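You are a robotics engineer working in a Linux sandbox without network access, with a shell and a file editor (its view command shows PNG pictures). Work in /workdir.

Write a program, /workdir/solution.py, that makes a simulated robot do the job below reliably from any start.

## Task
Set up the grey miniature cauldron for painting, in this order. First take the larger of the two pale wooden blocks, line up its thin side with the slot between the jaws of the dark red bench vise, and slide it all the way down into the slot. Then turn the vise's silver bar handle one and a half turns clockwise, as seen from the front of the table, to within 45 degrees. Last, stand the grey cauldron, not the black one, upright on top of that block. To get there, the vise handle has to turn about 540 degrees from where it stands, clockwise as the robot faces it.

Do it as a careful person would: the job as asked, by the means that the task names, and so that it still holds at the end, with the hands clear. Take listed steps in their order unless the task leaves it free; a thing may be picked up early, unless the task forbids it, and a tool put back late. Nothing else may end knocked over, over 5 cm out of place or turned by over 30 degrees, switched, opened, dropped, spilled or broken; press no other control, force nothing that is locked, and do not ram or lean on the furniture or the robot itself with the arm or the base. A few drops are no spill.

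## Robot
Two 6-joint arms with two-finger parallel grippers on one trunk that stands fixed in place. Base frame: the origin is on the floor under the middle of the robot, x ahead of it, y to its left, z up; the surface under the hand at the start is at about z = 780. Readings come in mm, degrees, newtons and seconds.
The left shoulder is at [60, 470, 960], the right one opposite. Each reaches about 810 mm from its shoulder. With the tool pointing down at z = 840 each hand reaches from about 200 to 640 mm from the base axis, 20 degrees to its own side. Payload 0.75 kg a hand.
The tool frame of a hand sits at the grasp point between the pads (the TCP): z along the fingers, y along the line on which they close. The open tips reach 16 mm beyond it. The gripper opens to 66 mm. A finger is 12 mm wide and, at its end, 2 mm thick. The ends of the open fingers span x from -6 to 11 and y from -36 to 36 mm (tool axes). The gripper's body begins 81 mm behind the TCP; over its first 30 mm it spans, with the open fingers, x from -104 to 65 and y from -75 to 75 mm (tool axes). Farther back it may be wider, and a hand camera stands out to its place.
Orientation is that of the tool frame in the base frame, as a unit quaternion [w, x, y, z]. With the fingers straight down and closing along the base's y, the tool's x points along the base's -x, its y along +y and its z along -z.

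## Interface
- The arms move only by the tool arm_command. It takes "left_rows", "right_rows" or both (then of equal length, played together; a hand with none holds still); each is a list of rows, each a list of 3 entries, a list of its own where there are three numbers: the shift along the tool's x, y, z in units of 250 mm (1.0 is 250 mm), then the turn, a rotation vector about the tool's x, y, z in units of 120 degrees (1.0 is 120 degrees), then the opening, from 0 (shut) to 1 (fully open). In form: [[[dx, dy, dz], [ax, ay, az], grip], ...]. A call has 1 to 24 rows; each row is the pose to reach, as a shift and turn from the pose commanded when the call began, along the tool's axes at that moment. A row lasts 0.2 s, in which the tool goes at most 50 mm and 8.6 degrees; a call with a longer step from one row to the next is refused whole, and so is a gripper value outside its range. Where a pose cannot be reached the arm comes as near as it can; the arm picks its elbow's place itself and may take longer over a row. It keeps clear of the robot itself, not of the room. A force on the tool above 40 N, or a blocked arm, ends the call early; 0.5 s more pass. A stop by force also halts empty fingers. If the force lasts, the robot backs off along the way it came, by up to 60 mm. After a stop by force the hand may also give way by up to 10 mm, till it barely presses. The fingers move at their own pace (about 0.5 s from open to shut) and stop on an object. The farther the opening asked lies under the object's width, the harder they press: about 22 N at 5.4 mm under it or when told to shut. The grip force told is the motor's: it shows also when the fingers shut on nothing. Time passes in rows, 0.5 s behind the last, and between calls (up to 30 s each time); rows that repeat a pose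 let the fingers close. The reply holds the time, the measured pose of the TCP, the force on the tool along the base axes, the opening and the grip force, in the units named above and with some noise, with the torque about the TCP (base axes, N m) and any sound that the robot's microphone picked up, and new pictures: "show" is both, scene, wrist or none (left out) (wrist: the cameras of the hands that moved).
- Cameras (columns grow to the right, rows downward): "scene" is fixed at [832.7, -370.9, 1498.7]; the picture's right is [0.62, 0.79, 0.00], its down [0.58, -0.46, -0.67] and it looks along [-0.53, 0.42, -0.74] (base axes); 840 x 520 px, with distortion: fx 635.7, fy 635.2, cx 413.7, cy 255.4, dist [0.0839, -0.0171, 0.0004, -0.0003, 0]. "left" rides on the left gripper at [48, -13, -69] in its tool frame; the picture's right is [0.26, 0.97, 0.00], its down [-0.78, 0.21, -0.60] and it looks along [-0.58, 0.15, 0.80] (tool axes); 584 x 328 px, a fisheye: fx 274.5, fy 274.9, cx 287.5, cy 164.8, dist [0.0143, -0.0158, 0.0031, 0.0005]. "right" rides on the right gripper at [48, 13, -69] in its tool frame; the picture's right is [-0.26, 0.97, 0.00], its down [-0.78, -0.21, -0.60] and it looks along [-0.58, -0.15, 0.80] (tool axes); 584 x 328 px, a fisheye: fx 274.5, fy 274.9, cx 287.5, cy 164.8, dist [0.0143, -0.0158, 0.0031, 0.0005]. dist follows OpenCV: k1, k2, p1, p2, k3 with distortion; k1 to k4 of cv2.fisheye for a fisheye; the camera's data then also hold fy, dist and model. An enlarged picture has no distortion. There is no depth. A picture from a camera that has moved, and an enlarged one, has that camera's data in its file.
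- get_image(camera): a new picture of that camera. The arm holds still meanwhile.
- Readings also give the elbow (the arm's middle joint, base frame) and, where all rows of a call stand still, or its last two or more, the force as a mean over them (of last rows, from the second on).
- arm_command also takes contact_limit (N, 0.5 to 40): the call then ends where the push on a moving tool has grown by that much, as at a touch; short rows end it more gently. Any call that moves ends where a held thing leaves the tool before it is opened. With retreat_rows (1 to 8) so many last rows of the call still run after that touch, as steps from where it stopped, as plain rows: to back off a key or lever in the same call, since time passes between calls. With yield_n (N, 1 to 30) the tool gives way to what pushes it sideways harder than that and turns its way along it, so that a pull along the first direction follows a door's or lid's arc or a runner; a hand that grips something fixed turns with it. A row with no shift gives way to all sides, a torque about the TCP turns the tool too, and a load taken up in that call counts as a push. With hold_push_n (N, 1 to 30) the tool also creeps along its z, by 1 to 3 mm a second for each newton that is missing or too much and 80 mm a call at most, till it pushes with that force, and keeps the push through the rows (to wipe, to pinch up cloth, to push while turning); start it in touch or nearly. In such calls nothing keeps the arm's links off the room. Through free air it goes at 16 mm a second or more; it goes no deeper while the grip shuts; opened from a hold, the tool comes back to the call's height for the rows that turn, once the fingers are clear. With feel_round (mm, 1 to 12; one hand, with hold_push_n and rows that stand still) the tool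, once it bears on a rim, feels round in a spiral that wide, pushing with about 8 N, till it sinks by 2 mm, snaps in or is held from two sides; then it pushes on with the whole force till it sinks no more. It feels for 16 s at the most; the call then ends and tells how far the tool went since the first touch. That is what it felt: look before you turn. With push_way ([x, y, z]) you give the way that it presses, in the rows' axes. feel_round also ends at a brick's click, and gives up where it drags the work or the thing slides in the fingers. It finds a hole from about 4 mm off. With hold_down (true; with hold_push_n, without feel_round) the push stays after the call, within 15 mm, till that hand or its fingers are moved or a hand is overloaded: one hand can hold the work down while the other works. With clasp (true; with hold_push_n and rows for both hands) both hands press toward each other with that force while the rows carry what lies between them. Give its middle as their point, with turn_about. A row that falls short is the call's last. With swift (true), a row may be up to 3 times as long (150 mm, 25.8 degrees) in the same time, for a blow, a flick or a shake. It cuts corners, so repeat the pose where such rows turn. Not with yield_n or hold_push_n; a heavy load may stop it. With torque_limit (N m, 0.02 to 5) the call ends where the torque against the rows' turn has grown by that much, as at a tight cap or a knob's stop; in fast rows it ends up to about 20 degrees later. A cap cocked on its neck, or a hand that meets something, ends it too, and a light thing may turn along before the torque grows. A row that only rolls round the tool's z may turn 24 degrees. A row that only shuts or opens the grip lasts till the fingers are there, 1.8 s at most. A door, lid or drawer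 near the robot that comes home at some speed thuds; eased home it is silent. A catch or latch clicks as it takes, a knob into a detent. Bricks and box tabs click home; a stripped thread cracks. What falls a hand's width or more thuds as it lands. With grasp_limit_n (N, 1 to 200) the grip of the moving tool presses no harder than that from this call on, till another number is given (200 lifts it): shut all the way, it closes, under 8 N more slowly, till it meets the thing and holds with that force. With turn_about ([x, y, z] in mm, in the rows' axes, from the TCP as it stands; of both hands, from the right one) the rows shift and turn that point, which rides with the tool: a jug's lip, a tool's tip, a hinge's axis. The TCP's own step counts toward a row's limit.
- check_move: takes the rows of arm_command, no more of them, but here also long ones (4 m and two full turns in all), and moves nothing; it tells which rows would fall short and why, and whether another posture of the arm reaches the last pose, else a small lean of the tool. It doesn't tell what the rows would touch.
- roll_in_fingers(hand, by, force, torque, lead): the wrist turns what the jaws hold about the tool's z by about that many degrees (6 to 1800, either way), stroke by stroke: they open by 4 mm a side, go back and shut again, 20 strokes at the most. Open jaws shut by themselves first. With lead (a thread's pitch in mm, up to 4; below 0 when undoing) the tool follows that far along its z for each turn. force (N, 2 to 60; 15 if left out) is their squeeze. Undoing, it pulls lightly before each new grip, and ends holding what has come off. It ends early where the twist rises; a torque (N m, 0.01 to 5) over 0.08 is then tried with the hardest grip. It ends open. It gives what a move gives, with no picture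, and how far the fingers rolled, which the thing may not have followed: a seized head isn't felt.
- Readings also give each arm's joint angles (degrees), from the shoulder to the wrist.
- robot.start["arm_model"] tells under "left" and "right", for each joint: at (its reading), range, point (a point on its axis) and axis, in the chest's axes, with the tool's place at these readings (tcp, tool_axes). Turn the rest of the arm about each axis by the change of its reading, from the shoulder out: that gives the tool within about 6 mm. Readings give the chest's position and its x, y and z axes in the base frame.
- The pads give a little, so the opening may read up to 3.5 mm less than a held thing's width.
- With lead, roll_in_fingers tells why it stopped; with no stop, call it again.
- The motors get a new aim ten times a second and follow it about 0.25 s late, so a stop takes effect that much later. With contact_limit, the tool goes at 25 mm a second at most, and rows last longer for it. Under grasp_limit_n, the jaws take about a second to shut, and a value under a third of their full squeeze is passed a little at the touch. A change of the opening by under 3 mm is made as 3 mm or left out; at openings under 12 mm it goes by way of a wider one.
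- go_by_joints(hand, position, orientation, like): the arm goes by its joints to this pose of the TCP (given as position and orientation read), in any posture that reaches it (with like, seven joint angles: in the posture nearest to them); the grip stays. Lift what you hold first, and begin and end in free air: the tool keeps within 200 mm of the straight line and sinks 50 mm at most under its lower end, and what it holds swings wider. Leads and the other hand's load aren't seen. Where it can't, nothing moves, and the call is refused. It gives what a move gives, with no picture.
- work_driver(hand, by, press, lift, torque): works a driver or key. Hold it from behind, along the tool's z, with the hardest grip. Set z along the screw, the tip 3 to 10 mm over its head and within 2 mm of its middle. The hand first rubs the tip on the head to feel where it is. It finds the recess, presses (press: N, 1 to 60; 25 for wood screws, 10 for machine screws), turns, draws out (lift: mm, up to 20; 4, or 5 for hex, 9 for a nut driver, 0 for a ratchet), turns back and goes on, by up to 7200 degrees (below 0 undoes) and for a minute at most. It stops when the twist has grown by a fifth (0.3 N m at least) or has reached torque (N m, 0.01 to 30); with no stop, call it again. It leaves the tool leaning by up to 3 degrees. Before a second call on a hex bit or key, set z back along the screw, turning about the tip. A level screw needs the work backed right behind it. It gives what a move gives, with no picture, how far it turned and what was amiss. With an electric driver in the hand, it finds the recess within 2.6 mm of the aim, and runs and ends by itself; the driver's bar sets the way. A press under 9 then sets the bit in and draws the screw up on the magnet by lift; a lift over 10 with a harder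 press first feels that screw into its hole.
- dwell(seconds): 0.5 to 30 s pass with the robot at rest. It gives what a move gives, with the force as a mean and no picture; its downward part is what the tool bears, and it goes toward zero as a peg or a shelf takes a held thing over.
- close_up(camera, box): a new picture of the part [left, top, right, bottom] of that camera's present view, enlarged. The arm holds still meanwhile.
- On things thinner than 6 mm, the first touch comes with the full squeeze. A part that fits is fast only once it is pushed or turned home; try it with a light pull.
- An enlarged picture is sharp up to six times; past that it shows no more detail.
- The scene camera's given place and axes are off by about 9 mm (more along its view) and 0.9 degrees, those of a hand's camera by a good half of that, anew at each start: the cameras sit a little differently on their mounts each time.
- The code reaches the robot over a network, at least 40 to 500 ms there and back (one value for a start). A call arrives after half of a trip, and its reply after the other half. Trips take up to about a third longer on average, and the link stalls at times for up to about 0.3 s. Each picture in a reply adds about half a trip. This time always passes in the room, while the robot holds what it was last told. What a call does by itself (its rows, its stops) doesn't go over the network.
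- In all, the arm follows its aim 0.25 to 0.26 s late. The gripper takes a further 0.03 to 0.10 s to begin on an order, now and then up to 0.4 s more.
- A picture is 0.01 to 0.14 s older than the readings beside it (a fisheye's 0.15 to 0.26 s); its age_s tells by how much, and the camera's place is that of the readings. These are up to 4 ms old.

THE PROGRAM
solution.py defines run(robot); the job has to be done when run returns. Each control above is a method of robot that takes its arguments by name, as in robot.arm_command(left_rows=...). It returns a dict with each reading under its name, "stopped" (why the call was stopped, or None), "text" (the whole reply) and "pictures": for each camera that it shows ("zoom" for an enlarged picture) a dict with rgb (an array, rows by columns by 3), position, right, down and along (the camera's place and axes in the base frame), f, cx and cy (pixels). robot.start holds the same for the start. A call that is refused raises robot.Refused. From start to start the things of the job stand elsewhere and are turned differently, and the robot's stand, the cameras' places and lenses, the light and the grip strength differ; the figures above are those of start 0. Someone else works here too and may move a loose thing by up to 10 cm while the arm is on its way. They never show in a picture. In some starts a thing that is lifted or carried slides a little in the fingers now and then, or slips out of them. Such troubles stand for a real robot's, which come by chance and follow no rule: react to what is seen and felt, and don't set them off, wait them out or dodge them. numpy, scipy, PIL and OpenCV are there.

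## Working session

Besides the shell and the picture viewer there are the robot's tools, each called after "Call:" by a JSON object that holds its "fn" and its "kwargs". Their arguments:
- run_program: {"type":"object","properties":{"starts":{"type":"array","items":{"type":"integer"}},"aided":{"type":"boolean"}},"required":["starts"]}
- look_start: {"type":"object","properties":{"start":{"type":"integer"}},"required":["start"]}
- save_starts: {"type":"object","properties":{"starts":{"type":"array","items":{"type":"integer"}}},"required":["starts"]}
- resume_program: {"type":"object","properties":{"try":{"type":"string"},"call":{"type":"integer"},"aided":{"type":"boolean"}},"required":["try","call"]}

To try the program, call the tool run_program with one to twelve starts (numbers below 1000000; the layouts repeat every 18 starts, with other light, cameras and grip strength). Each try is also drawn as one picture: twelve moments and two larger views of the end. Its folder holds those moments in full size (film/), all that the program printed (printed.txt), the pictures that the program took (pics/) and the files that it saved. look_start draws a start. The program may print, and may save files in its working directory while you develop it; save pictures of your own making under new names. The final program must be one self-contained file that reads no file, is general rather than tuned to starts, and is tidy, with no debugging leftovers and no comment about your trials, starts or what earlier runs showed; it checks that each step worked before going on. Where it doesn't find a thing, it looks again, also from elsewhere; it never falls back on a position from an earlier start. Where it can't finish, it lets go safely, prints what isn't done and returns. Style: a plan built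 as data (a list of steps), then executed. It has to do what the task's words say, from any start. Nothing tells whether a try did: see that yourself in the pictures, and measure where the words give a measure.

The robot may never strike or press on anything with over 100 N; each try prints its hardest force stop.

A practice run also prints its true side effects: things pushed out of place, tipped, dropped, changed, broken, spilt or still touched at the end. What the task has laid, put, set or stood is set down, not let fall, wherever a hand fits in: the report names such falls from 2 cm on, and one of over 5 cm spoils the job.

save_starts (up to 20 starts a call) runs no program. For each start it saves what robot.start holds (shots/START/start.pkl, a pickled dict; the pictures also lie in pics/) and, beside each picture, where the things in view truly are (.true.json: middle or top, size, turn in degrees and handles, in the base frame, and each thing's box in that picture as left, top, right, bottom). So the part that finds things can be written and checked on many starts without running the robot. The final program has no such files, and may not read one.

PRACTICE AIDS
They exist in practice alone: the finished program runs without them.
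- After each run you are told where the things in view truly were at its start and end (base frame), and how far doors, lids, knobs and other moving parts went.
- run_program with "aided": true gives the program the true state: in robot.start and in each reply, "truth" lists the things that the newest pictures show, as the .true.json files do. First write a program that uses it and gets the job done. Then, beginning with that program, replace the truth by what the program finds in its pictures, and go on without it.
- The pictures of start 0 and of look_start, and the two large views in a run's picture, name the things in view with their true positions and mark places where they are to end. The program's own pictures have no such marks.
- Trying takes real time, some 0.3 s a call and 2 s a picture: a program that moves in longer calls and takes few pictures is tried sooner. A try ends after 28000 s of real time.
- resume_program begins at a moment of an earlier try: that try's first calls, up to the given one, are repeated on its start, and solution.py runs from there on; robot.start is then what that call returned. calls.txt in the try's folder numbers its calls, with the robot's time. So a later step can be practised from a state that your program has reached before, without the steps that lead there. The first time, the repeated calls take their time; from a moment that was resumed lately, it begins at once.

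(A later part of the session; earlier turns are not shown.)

Call:
{"fn": "run_program", "kwargs": {"starts": [60,61,62,63,64,65,66,67,68,69,70,71], "aided": false}}

```text
start 60: the program ran to its end; ended at 354 s after 151 calls; force stops 0; side effects: none; picture: runs/026_start60/film.png
truly, at the start (base frame, mm): wooden block middle [410.0, 150.0, 800.0], turned -90.0 degrees; vise jaws top [631.0, 120.0, 810.0], turned -90.0 degrees; vise handle middle [531.0, 120.0, 824.0], turned to 0.0 degrees (shut -1440.0, open 3720.0); miniature cauldron middle [410.0, 30.0, 804.0], turned -90.0 degrees; grey cauldron bail middle [428.0, 30.0, 813.0], turned to -115.0 degrees (shut -115.0, open 115.0); blank card tag middle [525.0, -65.0, 780.0], turned -87.0 degrees; craft stick middle [559.0, 2.0, 781.0], turned 2.0 degrees; craft stick middle [555.0, 18.0, 781.0], turned 1.0 degrees; craft stick middle [559.0, 34.0, 781.0], turned -1.0 degrees; rubber stamp middle [600.0, -50.0, 818.0], turned -85.0 degrees; craft stick middle [555.0, 50.0, 781.0], turned -2.0 degrees; vise jaw middle [605.0, 120.0, 824.0], slid to 0.0 (shut 31.0, open -12.0); wooden disc middle [538.0, 380.0, 785.0], turned -90.0 degrees; ink pad middle [595.0, -210.0, 788.0], turned -90.0 degrees; short dowel middle [606.0, 292.0, 784.0], turned -1.0 degrees; short dowel middle [600.0, 312.0, 784.0], turned 2.0 degrees
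truly, at the end (base frame, mm): wooden block middle [632.0, 119.0, 830.0], turned -89.0 degrees; vise jaws top [631.0, 120.0, 810.0], turned -90.0 degrees; vise handle middle [536.0, 120.0, 824.0], turned to 534.7 degrees (shut -1440.0, open 3720.0); miniature cauldron middle [634.0, 120.0, 874.0], turned -27.0 degrees; right outlet switch middle [590.0, -335.0, 824.0], turned to 12.0 degrees (shut -12.0, open 12.0); wooden disc middle [538.0, 380.0, 785.0], turned -90.0 degrees; ink pad middle [595.0, -210.0, 788.0], turned -90.0 degrees; short dowel middle [600.0, 312.0, 784.0], turned 2.0 degrees; short dowel middle [606.0, 292.0, 784.0], turned -1.0 degrees; short dowel middle [612.0, 272.0, 784.0], turned -4.0 degrees; grey cauldron bail middle [642.0, 135.0, 883.0], turned to -115.0 degrees (shut -115.0, open 115.0); blank card tag middle [525.0, -65.0, 780.0], turned -87.0 degrees; vise jaw middle [609.0, 120.0, 824.0], slid to 4.5 (shut 31.0, open -12.0); craft stick middle [555.0, 50.0, 781.0], turned -2.0 degrees; rubber stamp middle [600.0, -50.0, 818.0], turned -85.0 degrees; craft stick middle [559.0, 34.0, 781.0], turned -1.0 degrees
truly, parts that move: vise handle turns from -1440 (shut) to 3720 (open) degrees: 0 at the start, 0 to 534.7 on the way, 534.7 at the end; grey cauldron bail turns from -115 (shut) to 115 (open) degrees: -115 at the start, -115 to -115 on the way, -115 at the end; vise jaw slides from 31 (shut) to -12 (open) mm: 0 at the start, 0 to 4.5 on the way, 4.5 at the end; right outlet switch turns from -12 (shut) to 12 (open) degrees: 12 at the start, 12 to 12 on the way, 12 at the end; sanding disc turns from 0 (shut) to 360 (open) degrees: 0 at the start, 0 to 0 on the way, 0 at the end; turntable plate turns from 0 (shut) to 360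 (open) degrees: -0 at the start, -0 to -0 on the way, -0 at the end; sander switch turns from -12 (shut) to 12 (open) degrees: -12 at the start, -12 to -12 on the way, -12 at the end
Setback: the cauldron is no longer where it was.
Done. The handle has turned 535 degrees.
END 353.8 calls 151 cpu 108.3

start 61: the program ran to its end; ended at 308 s after 141 calls; force stops 0; side effects: none; picture: runs/026_start61/film.png
truly, at the start (base frame, mm): wooden block middle [410.0, -50.0, 800.0], turned -90.0 degrees; vise jaws top [631.0, -80.0, 810.0], turned -90.0 degrees; vise handle middle [531.0, -80.0, 824.0], turned to 0.0 degrees (shut -1440.0, open 3720.0); miniature cauldron middle [410.0, -170.0, 804.0], turned -90.0 degrees; grey cauldron bail middle [428.0, -170.0, 813.0], turned to -115.0 degrees (shut -115.0, open 115.0); blank card tag middle [525.0, -265.0, 780.0], turned -87.0 degrees; rubber stamp middle [600.0, -250.0, 818.0], turned -85.0 degrees; wooden disc middle [538.0, 180.0, 785.0], turned -90.0 degrees; ink pad middle [595.0, -410.0, 788.0], turned -90.0 degrees; craft stick middle [559.0, -198.0, 781.0], turned 2.0 degrees; craft stick middle [555.0, -182.0, 781.0], turned 1.0 degrees; vise jaw middle [605.0, -80.0, 824.0], slid to 0.0 (shut 31.0, open -12.0); craft stick middle [559.0, -166.0, 781.0], turned -1.0 degrees; short dowel middle [600.0, 112.0, 784.0], turned 2.0 degrees; short dowel middle [606.0, 92.0, 784.0], turned -1.0 degrees; short dowel middle [612.0, 72.0, 784.0], turned -4.0 degrees
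truly, at the end (base frame, mm): wooden block middle [632.0, -79.0, 830.0], turned -90.0 degrees; vise jaws top [631.0, -80.0, 810.0], turned -90.0 degrees; vise handle middle [536.0, -80.0, 824.0], turned to 553.3 degrees (shut -1440.0, open 3720.0); miniature cauldron middle [633.0, -80.0, 874.0], turned -149.0 degrees; blank card tag middle [525.0, -265.0, 780.0], turned -87.0 degrees; wooden disc middle [538.0, 180.0, 785.0], turned -90.0 degrees; rubber stamp middle [600.0, -250.0, 818.0], turned -85.0 degrees; craft stick middle [559.0, -198.0, 781.0], turned 2.0 degrees; craft stick middle [555.0, -182.0, 781.0], turned 1.0 degrees; ink pad middle [595.0, -410.0, 788.0], turned -90.0 degrees; craft stick middle [559.0, -166.0, 781.0], turned -1.0 degrees; craft stick middle [555.0, -150.0, 781.0], turned -2.0 degrees; grey cauldron bail middle [642.0, -95.0, 883.0], turned to -115.0 degrees (shut -115.0, open 115.0); short dowel middle [600.0, 112.0, 784.0], turned 2.0 degrees; vise jaw middle [610.0, -80.0, 824.0], slid to 4.6 (shut 31.0, open -12.0); short dowel middle [606.0, 92.0, 784.0], turned -1.0 degrees
truly, parts that move: vise handle turns from -1440 (shut) to 3720 (open) degrees: 0 at the start, 0 to 553.3 on the way, 553.3 at the end; grey cauldron bail turns from -115 (shut) to 115 (open) degrees: -115 at the start, -115 to -115 on the way, -115 at the end; vise jaw slides from 31 (shut) to -12 (open) mm: 0 at the start, 0 to 4.6 on the way, 4.6 at the end; turntable plate turns from 0 (shut) to 360 (open) degrees: -0 at the start, -0 to -0 on the way, -0 at the end; sanding disc turns from 0 (shut) to 360 (open) degrees: 0 at the start, 0 to 0 on the way, 0 at the end
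Done. The handle has turned 553 degrees.
END 308.0 calls 141 cpu 114.6

start 62: the program ran to its end; ended at 270 s after 137 calls; force stops 0; side effects: none; picture: runs/026_start62/film.png
truly, at the start (base frame, mm): wooden block middle [410.0, 150.0, 800.0], turned -90.0 degrees; vise jaws top [631.0, 120.0, 810.0], turned -90.0 degrees; vise handle middle [531.0, 120.0, 824.0], turned to 0.0 degrees (shut -1440.0, open 3720.0); miniature cauldron middle [410.0, 30.0, 804.0], turned -90.0 degrees; grey cauldron bail middle [428.0, 30.0, 813.0], turned to -115.0 degrees (shut -115.0, open 115.0); blank card tag middle [525.0, -65.0, 780.0], turned -87.0 degrees; craft stick middle [559.0, 2.0, 781.0], turned 2.0 degrees; craft stick middle [555.0, 18.0, 781.0], turned 1.0 degrees; rubber stamp middle [600.0, -50.0, 818.0], turned -85.0 degrees; craft stick middle [559.0, 34.0, 781.0], turned -1.0 degrees; craft stick middle [555.0, 50.0, 781.0], turned -2.0 degrees; wooden disc middle [538.0, 380.0, 785.0], turned -90.0 degrees; ink pad middle [595.0, -210.0, 788.0], turned -90.0 degrees; short dowel middle [600.0, 312.0, 784.0], turned 2.0 degrees; vise jaw middle [605.0, 120.0, 824.0], slid to 0.0 (shut 31.0, open -12.0); short dowel middle [606.0, 292.0, 784.0], turned -1.0 degrees
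truly, at the end (base frame, mm): wooden block middle [632.0, 120.0, 830.0], turned -90.0 degrees; vise jaws top [631.0, 120.0, 810.0], turned -90.0 degrees; vise handle middle [536.0, 120.0, 824.0], turned to 530.6 degrees (shut -1440.0, open 3720.0); miniature cauldron middle [635.0, 119.0, 874.0], turned -29.0 degrees; wooden disc middle [538.0, 380.0, 785.0], turned -90.0 degrees; right outlet switch middle [590.0, -335.0, 824.0], turned to 12.0 degrees (shut -12.0, open 12.0); ink pad middle [595.0, -210.0, 788.0], turned -90.0 degrees; short dowel middle [600.0, 312.0, 784.0], turned 2.0 degrees; short dowel middle [606.0, 292.0, 784.0], turned -1.0 degrees; short dowel middle [612.0, 272.0, 784.0], turned -4.0 degrees; grey cauldron bail middle [644.0, 135.0, 883.0], turned to -115.0 degrees (shut -115.0, open 115.0); vise jaw middle [609.0, 120.0, 824.0], slid to 4.4 (shut 31.0, open -12.0); blank card tag middle [525.0, -65.0, 780.0], turned -87.0 degrees; craft stick middle [555.0, 50.0, 781.0], turned -2.0 degrees; rubber stamp middle [600.0, -50.0, 818.0], turned -85.0 degrees; craft stick middle [559.0, 34.0, 781.0], turned -1.0 degrees
truly, parts that move: vise handle turns from -1440 (shut) to 3720 (open) degrees: 0 at the start, 0 to 535.9 on the way, 530.6 at the end; grey cauldron bail turns from -115 (shut) to 115 (open) degrees: -115 at the start, -115 to -115 on the way, -115 at the end; vise jaw slides from 31 (shut) to -12 (open) mm: 0 at the start, 0 to 4.5 on the way, 4.4 at the end; right outlet switch turns from -12 (shut) to 12 (open) degrees: 12 at the start, 12 to 12 on the way, 12 at the end; sanding disc turns from 0 (shut) to 360 (open) degrees: 0 at the start, 0 to 0 on the way, 0 at the end; turntable plate turns from 0 (shut) to 360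 (open) degrees: -0 at the start, -0 to -0 on the way, -0 at the end; sander switch turns from -12 (shut) to 12 (open) degrees: -12 at the start, -12 to -12 on the way, -12 at the end
Done. The handle has turned 530 degrees.
END 269.5 calls 137 cpu 88.9

start 63: the program ran to its end; ended at 248 s after 132 calls; force stops 0; side effects: none; picture: runs/026_start63/film.png
truly, at the start (base frame, mm): wooden block middle [410.0, -50.0, 800.0], turned -90.0 degrees; vise jaws top [631.0, -80.0, 810.0], turned -90.0 degrees; vise handle middle [531.0, -80.0, 824.0], turned to 0.0 degrees (shut -1440.0, open 3720.0); miniature cauldron middle [410.0, -170.0, 804.0], turned -90.0 degrees; grey cauldron bail middle [428.0, -170.0, 813.0], turned to -115.0 degrees (shut -115.0, open 115.0); wooden disc middle [538.0, 180.0, 785.0], turned -90.0 degrees; blank card tag middle [525.0, -265.0, 780.0], turned -87.0 degrees; short dowel middle [600.0, 112.0, 784.0], turned 2.0 degrees; craft stick middle [555.0, -182.0, 781.0], turned 1.0 degrees; craft stick middle [559.0, -198.0, 781.0], turned 2.0 degrees; short dowel middle [606.0, 92.0, 784.0], turned -1.0 degrees; craft stick middle [559.0, -166.0, 781.0], turned -1.0 degrees; short dowel middle [612.0, 72.0, 784.0], turned -4.0 degrees; craft stick middle [555.0, -150.0, 781.0], turned -2.0 degrees; rubber stamp middle [600.0, -250.0, 818.0], turned -85.0 degrees; vise jaw middle [605.0, -80.0, 824.0], slid to 0.0 (shut 31.0, open -12.0)
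truly, at the end (base frame, mm): wooden block middle [632.0, -79.0, 830.0], turned -90.0 degrees; vise jaws top [631.0, -80.0, 810.0], turned -90.0 degrees; vise handle middle [536.0, -80.0, 824.0], turned to 547.2 degrees (shut -1440.0, open 3720.0); miniature cauldron middle [636.0, -77.0, 874.0], turned -149.0 degrees; blank card tag middle [525.0, -265.0, 780.0], turned -87.0 degrees; wooden disc middle [538.0, 180.0, 785.0], turned -90.0 degrees; rubber stamp middle [600.0, -250.0, 818.0], turned -85.0 degrees; craft stick middle [559.0, -198.0, 781.0], turned 2.0 degrees; ink pad middle [595.0, -410.0, 788.0], turned -90.0 degrees; craft stick middle [555.0, -182.0, 781.0], turned 1.0 degrees; craft stick middle [559.0, -166.0, 781.0], turned -1.0 degrees; craft stick middle [555.0, -150.0, 781.0], turned -2.0 degrees; short dowel middle [600.0, 112.0, 784.0], turned 2.0 degrees; grey cauldron bail middle [645.0, -92.0, 883.0], turned to -115.0 degrees (shut -115.0, open 115.0); vise jaw middle [610.0, -80.0, 824.0], slid to 4.6 (shut 31.0, open -12.0); wooden cube middle [615.0, 515.0, 795.0], turned -105.0 degrees
truly, parts that move: vise handle turns from -1440 (shut) to 3720 (open) degrees: 0 at the start, 0 to 547.2 on the way, 547.2 at the end; grey cauldron bail turns from -115 (shut) to 115 (open) degrees: -115 at the start, -115 to -115 on the way, -115 at the end; vise jaw slides from 31 (shut) to -12 (open) mm: 0 at the start, 0 to 4.6 on the way, 4.6 at the end; turntable plate turns from 0 (shut) to 360 (open) degrees: -0 at the start, -0 to -0 on the way, -0 at the end; sanding disc turns from 0 (shut) to 360 (open) degrees: 0 at the start, 0 to 0 on the way, 0 at the end
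Done. The handle has turned 547 degrees.
END 247.9 calls 132 cpu 88.6

start 64: the program ran to its end; ended at 270 s after 140 calls; force stops 0; side effects: none; picture: runs/026_start64/film.png
truly, at the start (base frame, mm): wooden block middle [410.0, 150.0, 800.0], turned -90.0 degrees; vise jaws top [631.0, 120.0, 810.0], turned -90.0 degrees; vise handle middle [531.0, 120.0, 824.0], turned to 0.0 degrees (shut -1440.0, open 3720.0); miniature cauldron middle [410.0, 30.0, 804.0], turned -90.0 degrees; grey cauldron bail middle [428.0, 30.0, 813.0], turned to -115.0 degrees (shut -115.0, open 115.0); blank card tag middle [525.0, -65.0, 780.0], turned -87.0 degrees; craft stick middle [555.0, 18.0, 781.0], turned 1.0 degrees; craft stick middle [559.0, 2.0, 781.0], turned 2.0 degrees; craft stick middle [559.0, 34.0, 781.0], turned -1.0 degrees; craft stick middle [555.0, 50.0, 781.0], turned -2.0 degrees; rubber stamp middle [600.0, -50.0, 818.0], turned -85.0 degrees; vise jaw middle [605.0, 120.0, 824.0], slid to 0.0 (shut 31.0, open -12.0); ink pad middle [595.0, -210.0, 788.0], turned -90.0 degrees; sanding disc middle [736.0, -80.0, 860.0], turned to 0.0 degrees (shut 0.0, open 360.0)
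truly, at the end (base frame, mm): wooden block middle [633.0, 120.0, 830.0], turned -88.0 degrees; vise jaws top [631.0, 120.0, 810.0], turned -90.0 degrees; vise handle middle [536.0, 120.0, 824.0], turned to 536.7 degrees (shut -1440.0, open 3720.0); miniature cauldron middle [637.0, 120.0, 874.0], turned -29.0 degrees; right outlet switch middle [590.0, -335.0, 824.0], turned to 12.0 degrees (shut -12.0, open 12.0); wooden disc middle [538.0, 380.0, 785.0], turned -90.0 degrees; ink pad middle [595.0, -210.0, 788.0], turned -90.0 degrees; short dowel middle [600.0, 312.0, 784.0], turned 2.0 degrees; short dowel middle [606.0, 292.0, 784.0], turned -1.0 degrees; short dowel middle [612.0, 272.0, 784.0], turned -4.0 degrees; blank card tag middle [525.0, -65.0, 780.0], turned -87.0 degrees; grey cauldron bail middle [646.0, 135.0, 883.0], turned to -115.0 degrees (shut -115.0, open 115.0); vise jaw middle [609.0, 120.0, 824.0], slid to 4.5 (shut 31.0, open -12.0); craft stick middle [555.0, 50.0, 781.0], turned -2.0 degrees; rubber stamp middle [600.0, -50.0, 818.0], turned -85.0 degrees; craft stick middle [559.0, 34.0, 781.0], turned -1.0 degrees
truly, parts that move: vise handle turns from -1440 (shut) to 3720 (open) degrees: 0 at the start, 0 to 539.5 on the way, 536.7 at the end; grey cauldron bail turns from -115 (shut) to 115 (open) degrees: -115 at the start, -115 to -115 on the way, -115 at the end; vise jaw slides from 31 (shut) to -12 (open) mm: 0 at the start, 0 to 4.5 on the way, 4.5 at the end; sanding disc turns from 0 (shut) to 360 (open) degrees: 0 at the start, 0 to 0 on the way, 0 at the end; right outlet switch turns from -12 (shut) to 12 (open) degrees: 12 at the start, 12 to 12 on the way, 12 at the end; turntable plate turns from 0 (shut) to 360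 (open) degrees: -0 at the start, -0 to -0 on the way, -0 at the end; sander switch turns from -12 (shut) to 12 (open) degrees: -12 at the start, -12 to -12 on the way, -12 at the end
Done. The handle has turned 537 degrees.
END 269.8 calls 140 cpu 83.9

start 65: the program ran to its end; ended at 262 s after 134 calls; force stops 0; side effects: none; picture: runs/026_start65/film.png
truly, at the start (base frame, mm): wooden block middle [410.0, -50.0, 800.0], turned -90.0 degrees; vise jaws top [631.0, -80.0, 810.0], turned -90.0 degrees; vise handle middle [531.0, -80.0, 824.0], turned to 0.0 degrees (shut -1440.0, open 3720.0); miniature cauldron middle [410.0, -170.0, 804.0], turned -90.0 degrees; grey cauldron bail middle [428.0, -170.0, 813.0], turned to -115.0 degrees (shut -115.0, open 115.0); blank card tag middle [525.0, -265.0, 780.0], turned -87.0 degrees; ink pad middle [595.0, -410.0, 788.0], turned -90.0 degrees; rubber stamp middle [600.0, -250.0, 818.0], turned -85.0 degrees; craft stick middle [559.0, -198.0, 781.0], turned 2.0 degrees; craft stick middle [555.0, -182.0, 781.0], turned 1.0 degrees; right outlet switch middle [590.0, -535.0, 824.0], turned to 12.0 degrees (shut -12.0, open 12.0); craft stick middle [559.0, -166.0, 781.0], turned -1.0 degrees; craft stick middle [555.0, -150.0, 781.0], turned -2.0 degrees; sanding disc middle [736.0, -280.0, 860.0], turned to 0.0 degrees (shut 0.0, open 360.0); vise jaw middle [605.0, -80.0, 824.0], slid to 0.0 (shut 31.0, open -12.0); wooden disc middle [538.0, 180.0, 785.0], turned -90.0 degrees
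truly, at the end (base frame, mm): wooden block middle [632.0, -81.0, 830.0], turned -90.0 degrees; vise jaws top [631.0, -80.0, 810.0], turned -90.0 degrees; vise handle middle [536.0, -80.0, 824.0], turned to 548.1 degrees (shut -1440.0, open 3720.0); miniature cauldron middle [636.0, -80.0, 874.0], turned -148.0 degrees; blank card tag middle [525.0, -265.0, 780.0], turned -87.0 degrees; wooden disc middle [538.0, 180.0, 785.0], turned -90.0 degrees; rubber stamp middle [600.0, -250.0, 818.0], turned -85.0 degrees; craft stick middle [559.0, -198.0, 781.0], turned 2.0 degrees; ink pad middle [595.0, -410.0, 788.0], turned -90.0 degrees; craft stick middle [555.0, -182.0, 781.0], turned 1.0 degrees; craft stick middle [559.0, -166.0, 781.0], turned -1.0 degrees; craft stick middle [555.0, -150.0, 781.0], turned -2.0 degrees; right outlet switch middle [590.0, -535.0, 824.0], turned to 12.0 degrees (shut -12.0, open 12.0); grey cauldron bail middle [645.0, -95.0, 883.0], turned to -115.0 degrees (shut -115.0, open 115.0); short dowel middle [600.0, 112.0, 784.0], turned 2.0 degrees; vise jaw middle [610.0, -80.0, 824.0], slid to 4.6 (shut 31.0, open -12.0)
truly, parts that move: vise handle turns from -1440 (shut) to 3720 (open) degrees: 0 at the start, 0 to 548.1 on the way, 548.1 at the end; grey cauldron bail turns from -115 (shut) to 115 (open) degrees: -115 at the start, -115 to -115 on the way, -115 at the end; right outlet switch turns from -12 (shut) to 12 (open) degrees: 12 at the start, 12 to 12 on the way, 12 at the end; sanding disc turns from 0 (shut) to 360 (open) degrees: 0 at the start, 0 to 0 on the way, 0 at the end; vise jaw slides from 31 (shut) to -12 (open) mm: 0 at the start, 0 to 4.6 on the way, 4.6 at the end; turntable plate turns from 0 (shut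) to 360 (open) degrees: -0 at the start, -0 to -0 on the way, -0 at the end
Done. The handle has turned 548 degrees.
END 261.9 calls 134 cpu 97.8

start 66: the program ran to its end; ended at 272 s after 140 calls; force stops 0; side effects: none; picture: runs/026_start66/film.png
truly, at the start (base frame, mm): wooden block middle [410.0, -50.0, 800.0], turned -90.0 degrees; vise jaws top [631.0, -80.0, 810.0], turned -90.0 degrees; vise handle middle [531.0, -80.0, 824.0], turned to 0.0 degrees (shut -1440.0, open 3720.0); miniature cauldron middle [410.0, -170.0, 804.0], turned -90.0 degrees; grey cauldron bail middle [428.0, -170.0, 813.0], turned to -115.0 degrees (shut -115.0, open 115.0); blank card tag middle [525.0, -265.0, 780.0], turned -87.0 degrees; rubber stamp middle [600.0, -250.0, 818.0], turned -85.0 degrees; craft stick middle [559.0, -198.0, 781.0], turned 2.0 degrees; craft stick middle [555.0, -182.0, 781.0], turned 1.0 degrees; ink pad middle [595.0, -410.0, 788.0], turned -90.0 degrees; craft stick middle [559.0, -166.0, 781.0], turned -1.0 degrees; craft stick middle [555.0, -150.0, 781.0], turned -2.0 degrees; vise jaw middle [605.0, -80.0, 824.0], slid to 0.0 (shut 31.0, open -12.0); wooden disc middle [538.0, 180.0, 785.0], turned -90.0 degrees; sanding disc middle [736.0, -280.0, 860.0], turned to 0.0 degrees (shut 0.0, open 360.0); short dowel middle [600.0, 112.0, 784.0], turned 2.0 degrees
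truly, at the end (base frame, mm): wooden block middle [632.0, -82.0, 830.0], turned -90.0 degrees; vise jaws top [631.0, -80.0, 810.0], turned -90.0 degrees; vise handle middle [536.0, -80.0, 824.0], turned to 539.4 degrees (shut -1440.0, open 3720.0); miniature cauldron middle [635.0, -86.0, 874.0], turned -153.0 degrees; blank card tag middle [525.0, -265.0, 780.0], turned -87.0 degrees; wooden disc middle [538.0, 180.0, 785.0], turned -90.0 degrees; rubber stamp middle [600.0, -250.0, 818.0], turned -85.0 degrees; craft stick middle [559.0, -198.0, 781.0], turned 2.0 degrees; ink pad middle [595.0, -410.0, 788.0], turned -90.0 degrees; craft stick middle [555.0, -182.0, 781.0], turned 1.0 degrees; craft stick middle [559.0, -166.0, 781.0], turned -1.0 degrees; craft stick middle [555.0, -150.0, 781.0], turned -2.0 degrees; grey cauldron bail middle [643.0, -102.0, 883.0], turned to -115.0 degrees (shut -115.0, open 115.0); short dowel middle [600.0, 112.0, 784.0], turned 2.0 degrees; vise jaw middle [609.0, -80.0, 824.0], slid to 4.5 (shut 31.0, open -12.0); wooden cube middle [615.0, 515.0, 795.0], turned -105.0 degrees
truly, parts that move: vise handle turns from -1440 (shut) to 3720 (open) degrees: 0 at the start, 0 to 539.4 on the way, 539.4 at the end; grey cauldron bail turns from -115 (shut) to 115 (open) degrees: -115 at the start, -115 to -115 on the way, -115 at the end; vise jaw slides from 31 (shut) to -12 (open) mm: 0 at the start, 0 to 4.5 on the way, 4.5 at the end; sanding disc turns from 0 (shut) to 360 (open) degrees: 0 at the start, 0 to 0 on the way, 0 at the end; turntable plate turns from 0 (shut) to 360 (open) degrees: -0 at the start, -0 to -0 on the way, -0 at the end; right outlet switch turns from -12 (shut) to 12 (open) degrees: 12 at the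 start, 12 to 12 on the way, 12 at the end
Done. The handle has turned 540 degrees.
END 272.2 calls 140 cpu 81.0

start 67: the program ran to its end; ended at 396 s after 199 calls; force stops 0; side effects: none; picture: runs/026_start67/film.png
truly, at the start (base frame, mm): wooden block middle [410.0, 150.0, 800.0], turned -90.0 degrees; vise jaws top [631.0, 120.0, 810.0], turned -90.0 degrees; vise handle middle [531.0, 120.0, 824.0], turned to 0.0 degrees (shut -1440.0, open 3720.0); miniature cauldron middle [410.0, 30.0, 804.0], turned -90.0 degrees; grey cauldron bail middle [428.0, 30.0, 813.0], turned to -115.0 degrees (shut -115.0, open 115.0); wooden disc middle [538.0, 380.0, 785.0], turned -90.0 degrees; short dowel middle [600.0, 312.0, 784.0], turned 2.0 degrees; blank card tag middle [525.0, -65.0, 780.0], turned -87.0 degrees; short dowel middle [606.0, 292.0, 784.0], turned -1.0 degrees; short dowel middle [612.0, 272.0, 784.0], turned -4.0 degrees; vise jaw middle [605.0, 120.0, 824.0], slid to 0.0 (shut 31.0, open -12.0); craft stick middle [555.0, 18.0, 781.0], turned 1.0 degrees; craft stick middle [559.0, 2.0, 781.0], turned 2.0 degrees; craft stick middle [555.0, 50.0, 781.0], turned -2.0 degrees; craft stick middle [559.0, 34.0, 781.0], turned -1.0 degrees; rubber stamp middle [600.0, -50.0, 818.0], turned -85.0 degrees
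truly, at the end (base frame, mm): wooden block middle [632.0, 120.0, 830.0], turned -90.0 degrees; vise jaws top [631.0, 120.0, 810.0], turned -90.0 degrees; vise handle middle [536.0, 120.0, 824.0], turned to 531.1 degrees (shut -1440.0, open 3720.0); miniature cauldron middle [634.0, 116.0, 874.0], turned -36.0 degrees; wooden disc middle [538.0, 380.0, 785.0], turned -90.0 degrees; right outlet switch middle [590.0, -335.0, 824.0], turned to 12.0 degrees (shut -12.0, open 12.0); ink pad middle [595.0, -210.0, 788.0], turned -90.0 degrees; short dowel middle [600.0, 312.0, 784.0], turned 2.0 degrees; short dowel middle [606.0, 292.0, 784.0], turned -1.0 degrees; short dowel middle [612.0, 272.0, 784.0], turned -4.0 degrees; grey cauldron bail middle [645.0, 130.0, 883.0], turned to -115.0 degrees (shut -115.0, open 115.0); vise jaw middle [609.0, 120.0, 824.0], slid to 4.4 (shut 31.0, open -12.0); blank card tag middle [525.0, -65.0, 780.0], turned -87.0 degrees; craft stick middle [555.0, 50.0, 781.0], turned -2.0 degrees; craft stick middle [559.0, 34.0, 781.0], turned -1.0 degrees; rubber stamp middle [600.0, -50.0, 818.0], turned -85.0 degrees
truly, parts that move: vise handle turns from -1440 (shut) to 3720 (open) degrees: 0 at the start, 0 to 536.9 on the way, 531.1 at the end; grey cauldron bail turns from -115 (shut) to 115 (open) degrees: -115 at the start, -115 to -115 on the way, -115 at the end; vise jaw slides from 31 (shut) to -12 (open) mm: 0 at the start, 0 to 4.5 on the way, 4.4 at the end; right outlet switch turns from -12 (shut) to 12 (open) degrees: 12 at the start, 12 to 12 on the way, 12 at the end; sanding disc turns from 0 (shut) to 360 (open) degrees: 0 at the start, 0 to 0 on the way, 0 at the end; turntable plate turns from 0 (shut) to 360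 (open) degrees: -0 at the start, -0 to -0 on the way, -0 at the end; sander switch turns from -12 (shut) to 12 (open) degrees: -12 at the start, -12 to -12 on the way, -12 at the end
Setback: the check after "stand the grey cauldron on the block" has failed.
Done. The handle has turned 531 degrees.
END 395.7 calls 199 cpu 166.0

start 68: the program ran to its end; ended at 282 s after 133 calls; force stops 0; side effects: none; picture: runs/026_start68/film.png
truly, at the start (base frame, mm): wooden block middle [410.0, -50.0, 800.0], turned -90.0 degrees; vise jaws top [631.0, -80.0, 810.0], turned -90.0 degrees; vise handle middle [531.0, -80.0, 824.0], turned to 0.0 degrees (shut -1440.0, open 3720.0); miniature cauldron middle [410.0, -170.0, 804.0], turned -90.0 degrees; grey cauldron bail middle [428.0, -170.0, 813.0], turned to -115.0 degrees (shut -115.0, open 115.0); blank card tag middle [525.0, -265.0, 780.0], turned -87.0 degrees; wooden disc middle [538.0, 180.0, 785.0], turned -90.0 degrees; rubber stamp middle [600.0, -250.0, 818.0], turned -85.0 degrees; craft stick middle [559.0, -198.0, 781.0], turned 2.0 degrees; craft stick middle [555.0, -182.0, 781.0], turned 1.0 degrees; craft stick middle [559.0, -166.0, 781.0], turned -1.0 degrees; ink pad middle [595.0, -410.0, 788.0], turned -90.0 degrees; craft stick middle [555.0, -150.0, 781.0], turned -2.0 degrees; short dowel middle [600.0, 112.0, 784.0], turned 2.0 degrees; short dowel middle [606.0, 92.0, 784.0], turned -1.0 degrees; short dowel middle [612.0, 72.0, 784.0], turned -4.0 degrees
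truly, at the end (base frame, mm): wooden block middle [632.0, -80.0, 830.0], turned -90.0 degrees; vise jaws top [631.0, -80.0, 810.0], turned -90.0 degrees; vise handle middle [536.0, -80.0, 824.0], turned to 543.4 degrees (shut -1440.0, open 3720.0); miniature cauldron middle [635.0, -82.0, 874.0], turned -152.0 degrees; blank card tag middle [525.0, -265.0, 780.0], turned -87.0 degrees; wooden disc middle [538.0, 180.0, 785.0], turned -90.0 degrees; rubber stamp middle [600.0, -250.0, 818.0], turned -85.0 degrees; craft stick middle [559.0, -198.0, 781.0], turned 2.0 degrees; ink pad middle [595.0, -410.0, 788.0], turned -90.0 degrees; craft stick middle [555.0, -182.0, 781.0], turned 1.0 degrees; craft stick middle [559.0, -166.0, 781.0], turned -1.0 degrees; craft stick middle [555.0, -150.0, 781.0], turned -2.0 degrees; short dowel middle [600.0, 112.0, 784.0], turned 2.0 degrees; grey cauldron bail middle [643.0, -98.0, 883.0], turned to -115.0 degrees (shut -115.0, open 115.0); wooden cube middle [615.0, 515.0, 795.0], turned -105.0 degrees; craft stick middle [684.0, 287.0, 783.0], turned -43.0 degrees
truly, parts that move: vise handle turns from -1440 (shut) to 3720 (open) degrees: 0 at the start, 0 to 543.4 on the way, 543.4 at the end; grey cauldron bail turns from -115 (shut) to 115 (open) degrees: -115 at the start, -115 to -115 on the way, -115 at the end; vise jaw slides from 31 (shut) to -12 (open) mm: 0 at the start, 0 to 4.5 on the way, 4.5 at the end; turntable plate turns from 0 (shut) to 360 (open) degrees: -0 at the start, -0 to -0 on the way, -0 at the end; sanding disc turns from 0 (shut) to 360 (open) degrees: 0 at the start, 0 to 0 on the way, 0 at the end; right outlet switch turns from -12 (shut) to 12 (open) degrees: 12 at the start, 12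 to 12 on the way, 12 at the end
Done. The handle has turned 543 degrees.
END 281.6 calls 133 cpu 83.2

start 69: the program ran to its end; ended at 267 s after 139 calls; force stops 0; side effects: none; picture: runs/026_start69/film.png
truly, at the start (base frame, mm): wooden block middle [410.0, 150.0, 800.0], turned -90.0 degrees; vise jaws top [631.0, 120.0, 810.0], turned -90.0 degrees; vise handle middle [531.0, 120.0, 824.0], turned to 0.0 degrees (shut -1440.0, open 3720.0); miniature cauldron middle [410.0, 30.0, 804.0], turned -90.0 degrees; grey cauldron bail middle [428.0, 30.0, 813.0], turned to -115.0 degrees (shut -115.0, open 115.0); blank card tag middle [525.0, -65.0, 780.0], turned -87.0 degrees; craft stick middle [559.0, 2.0, 781.0], turned 2.0 degrees; craft stick middle [555.0, 18.0, 781.0], turned 1.0 degrees; rubber stamp middle [600.0, -50.0, 818.0], turned -85.0 degrees; craft stick middle [559.0, 34.0, 781.0], turned -1.0 degrees; craft stick middle [555.0, 50.0, 781.0], turned -2.0 degrees; wooden disc middle [538.0, 380.0, 785.0], turned -90.0 degrees; vise jaw middle [605.0, 120.0, 824.0], slid to 0.0 (shut 31.0, open -12.0); ink pad middle [595.0, -210.0, 788.0], turned -90.0 degrees; short dowel middle [600.0, 312.0, 784.0], turned 2.0 degrees; short dowel middle [606.0, 292.0, 784.0], turned -1.0 degrees
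truly, at the end (base frame, mm): wooden block middle [632.0, 119.0, 830.0], turned -90.0 degrees; vise jaws top [631.0, 120.0, 810.0], turned -90.0 degrees; vise handle middle [536.0, 120.0, 824.0], turned to 528.7 degrees (shut -1440.0, open 3720.0); miniature cauldron middle [636.0, 118.0, 874.0], turned -29.0 degrees; wooden disc middle [538.0, 380.0, 785.0], turned -90.0 degrees; right outlet switch middle [590.0, -335.0, 824.0], turned to 12.0 degrees (shut -12.0, open 12.0); ink pad middle [595.0, -210.0, 788.0], turned -90.0 degrees; short dowel middle [600.0, 312.0, 784.0], turned 2.0 degrees; short dowel middle [606.0, 292.0, 784.0], turned -1.0 degrees; short dowel middle [612.0, 272.0, 784.0], turned -4.0 degrees; grey cauldron bail middle [645.0, 133.0, 883.0], turned to -115.0 degrees (shut -115.0, open 115.0); vise jaw middle [609.0, 120.0, 824.0], slid to 4.4 (shut 31.0, open -12.0); blank card tag middle [525.0, -65.0, 780.0], turned -87.0 degrees; craft stick middle [555.0, 50.0, 781.0], turned -2.0 degrees; rubber stamp middle [600.0, -50.0, 818.0], turned -85.0 degrees; craft stick middle [559.0, 34.0, 781.0], turned -1.0 degrees
truly, parts that move: vise handle turns from -1440 (shut) to 3720 (open) degrees: 0 at the start, 0 to 532.6 on the way, 528.7 at the end; grey cauldron bail turns from -115 (shut) to 115 (open) degrees: -115 at the start, -115 to -115 on the way, -115 at the end; vise jaw slides from 31 (shut) to -12 (open) mm: 0 at the start, 0 to 4.4 on the way, 4.4 at the end; right outlet switch turns from -12 (shut) to 12 (open) degrees: 12 at the start, 12 to 12 on the way, 12 at the end; sanding disc turns from 0 (shut) to 360 (open) degrees: 0 at the start, 0 to 0 on the way, 0 at the end; turntable plate turns from 0 (shut) to 360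 (open) degrees: -0 at the start, -0 to -0 on the way, -0 at the end; sander switch turns from -12 (shut) to 12 (open) degrees: -12 at the start, -12 to -12 on the way, -12 at the end
Done. The handle has turned 528 degrees.
END 266.8 calls 139 cpu 93.0

start 70: the program ran to its end; ended at 296 s after 138 calls; force stops 0; side effects: none; picture: runs/026_start70/film.png
truly, at the start (base frame, mm): wooden block middle [410.0, -50.0, 800.0], turned -90.0 degrees; vise jaws top [631.0, -80.0, 810.0], turned -90.0 degrees; vise handle middle [531.0, -80.0, 824.0], turned to 0.0 degrees (shut -1440.0, open 3720.0); miniature cauldron middle [410.0, -170.0, 804.0], turned -90.0 degrees; grey cauldron bail middle [428.0, -170.0, 813.0], turned to -115.0 degrees (shut -115.0, open 115.0); blank card tag middle [525.0, -265.0, 780.0], turned -87.0 degrees; wooden disc middle [538.0, 180.0, 785.0], turned -90.0 degrees; craft stick middle [555.0, -182.0, 781.0], turned 1.0 degrees; craft stick middle [559.0, -198.0, 781.0], turned 2.0 degrees; craft stick middle [559.0, -166.0, 781.0], turned -1.0 degrees; craft stick middle [555.0, -150.0, 781.0], turned -2.0 degrees; rubber stamp middle [600.0, -250.0, 818.0], turned -85.0 degrees; short dowel middle [600.0, 112.0, 784.0], turned 2.0 degrees; short dowel middle [606.0, 92.0, 784.0], turned -1.0 degrees; short dowel middle [612.0, 72.0, 784.0], turned -4.0 degrees; vise jaw middle [605.0, -80.0, 824.0], slid to 0.0 (shut 31.0, open -12.0)
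truly, at the end (base frame, mm): wooden block middle [632.0, -77.0, 830.0], turned -90.0 degrees; vise jaws top [631.0, -80.0, 810.0], turned -90.0 degrees; vise handle middle [536.0, -80.0, 824.0], turned to 550.9 degrees (shut -1440.0, open 3720.0); miniature cauldron middle [635.0, -79.0, 874.0], turned -151.0 degrees; blank card tag middle [525.0, -265.0, 780.0], turned -87.0 degrees; wooden disc middle [538.0, 180.0, 785.0], turned -90.0 degrees; rubber stamp middle [600.0, -250.0, 818.0], turned -85.0 degrees; craft stick middle [559.0, -198.0, 781.0], turned 2.0 degrees; craft stick middle [555.0, -182.0, 781.0], turned 1.0 degrees; ink pad middle [595.0, -410.0, 788.0], turned -90.0 degrees; craft stick middle [559.0, -166.0, 781.0], turned -1.0 degrees; craft stick middle [555.0, -150.0, 781.0], turned -2.0 degrees; grey cauldron bail middle [644.0, -94.0, 883.0], turned to -115.0 degrees (shut -115.0, open 115.0); short dowel middle [600.0, 112.0, 784.0], turned 2.0 degrees; vise jaw middle [610.0, -80.0, 824.0], slid to 4.6 (shut 31.0, open -12.0); wooden cube middle [615.0, 515.0, 795.0], turned -105.0 degrees
truly, parts that move: vise handle turns from -1440 (shut) to 3720 (open) degrees: 0 at the start, 0 to 550.9 on the way, 550.9 at the end; grey cauldron bail turns from -115 (shut) to 115 (open) degrees: -115 at the start, -115 to -115 on the way, -115 at the end; vise jaw slides from 31 (shut) to -12 (open) mm: 0 at the start, 0 to 4.6 on the way, 4.6 at the end; turntable plate turns from 0 (shut) to 360 (open) degrees: -0 at the start, -0 to -0 on the way, -0 at the end; sanding disc turns from 0 (shut) to 360 (open) degrees: 0 at the start, 0 to 0 on the way, 0 at the end
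Done. The handle has turned 551 degrees.
END 295.6 calls 138 cpu 87.3

start 71: the program ran to its end; ended at 291 s after 147 calls; force stops 0; side effects: none; picture: runs/026_start71/film.png
truly, at the start (base frame, mm): wooden block middle [410.0, 150.0, 800.0], turned -90.0 degrees; vise jaws top [631.0, 120.0, 810.0], turned -90.0 degrees; vise handle middle [531.0, 120.0, 824.0], turned to 0.0 degrees (shut -1440.0, open 3720.0); miniature cauldron middle [410.0, 30.0, 804.0], turned -90.0 degrees; grey cauldron bail middle [428.0, 30.0, 813.0], turned to -115.0 degrees (shut -115.0, open 115.0); wooden disc middle [538.0, 380.0, 785.0], turned -90.0 degrees; blank card tag middle [525.0, -65.0, 780.0], turned -87.0 degrees; short dowel middle [600.0, 312.0, 784.0], turned 2.0 degrees; short dowel middle [606.0, 292.0, 784.0], turned -1.0 degrees; short dowel middle [612.0, 272.0, 784.0], turned -4.0 degrees; craft stick middle [559.0, 2.0, 781.0], turned 2.0 degrees; craft stick middle [555.0, 18.0, 781.0], turned 1.0 degrees; rubber stamp middle [600.0, -50.0, 818.0], turned -85.0 degrees; craft stick middle [559.0, 34.0, 781.0], turned -1.0 degrees; craft stick middle [555.0, 50.0, 781.0], turned -2.0 degrees; ink pad middle [595.0, -210.0, 788.0], turned -90.0 degrees
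truly, at the end (base frame, mm): wooden block middle [632.0, 119.0, 830.0], turned -90.0 degrees; vise jaws top [631.0, 120.0, 810.0], turned -90.0 degrees; vise handle middle [536.0, 120.0, 824.0], turned to 530.0 degrees (shut -1440.0, open 3720.0); miniature cauldron middle [636.0, 121.0, 874.0], turned -28.0 degrees; wooden disc middle [538.0, 380.0, 785.0], turned -90.0 degrees; right outlet switch middle [590.0, -335.0, 824.0], turned to 12.0 degrees (shut -12.0, open 12.0); ink pad middle [595.0, -210.0, 788.0], turned -90.0 degrees; short dowel middle [600.0, 312.0, 784.0], turned 2.0 degrees; short dowel middle [606.0, 292.0, 784.0], turned -1.0 degrees; short dowel middle [612.0, 272.0, 784.0], turned -4.0 degrees; grey cauldron bail middle [644.0, 137.0, 883.0], turned to -115.0 degrees (shut -115.0, open 115.0); vise jaw middle [609.0, 120.0, 824.0], slid to 4.4 (shut 31.0, open -12.0); blank card tag middle [525.0, -65.0, 780.0], turned -87.0 degrees; craft stick middle [555.0, 50.0, 781.0], turned -2.0 degrees; rubber stamp middle [600.0, -50.0, 818.0], turned -85.0 degrees; craft stick middle [559.0, 34.0, 781.0], turned -1.0 degrees
truly, parts that move: vise handle turns from -1440 (shut) to 3720 (open) degrees: 0 at the start, 0 to 535.7 on the way, 530 at the end; grey cauldron bail turns from -115 (shut) to 115 (open) degrees: -115 at the start, -115 to -115 on the way, -115 at the end; vise jaw slides from 31 (shut) to -12 (open) mm: 0 at the start, 0 to 4.5 on the way, 4.4 at the end; right outlet switch turns from -12 (shut) to 12 (open) degrees: 12 at the start, 12 to 12 on the way, 12 at the end; sanding disc turns from 0 (shut) to 360 (open) degrees: 0 at the start, 0 to 0 on the way, 0 at the end; turntable plate turns from 0 (shut) to 360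 (open) degrees: -0 at the start, -0 to -0 on the way, -0 at the end; sander switch turns from -12 (shut) to 12 (open) degrees: -12 at the start, -12 to -12 on the way, -12 at the end
Done. The handle has turned 530 degrees.
END 290.7 calls 147 cpu 88.5
```

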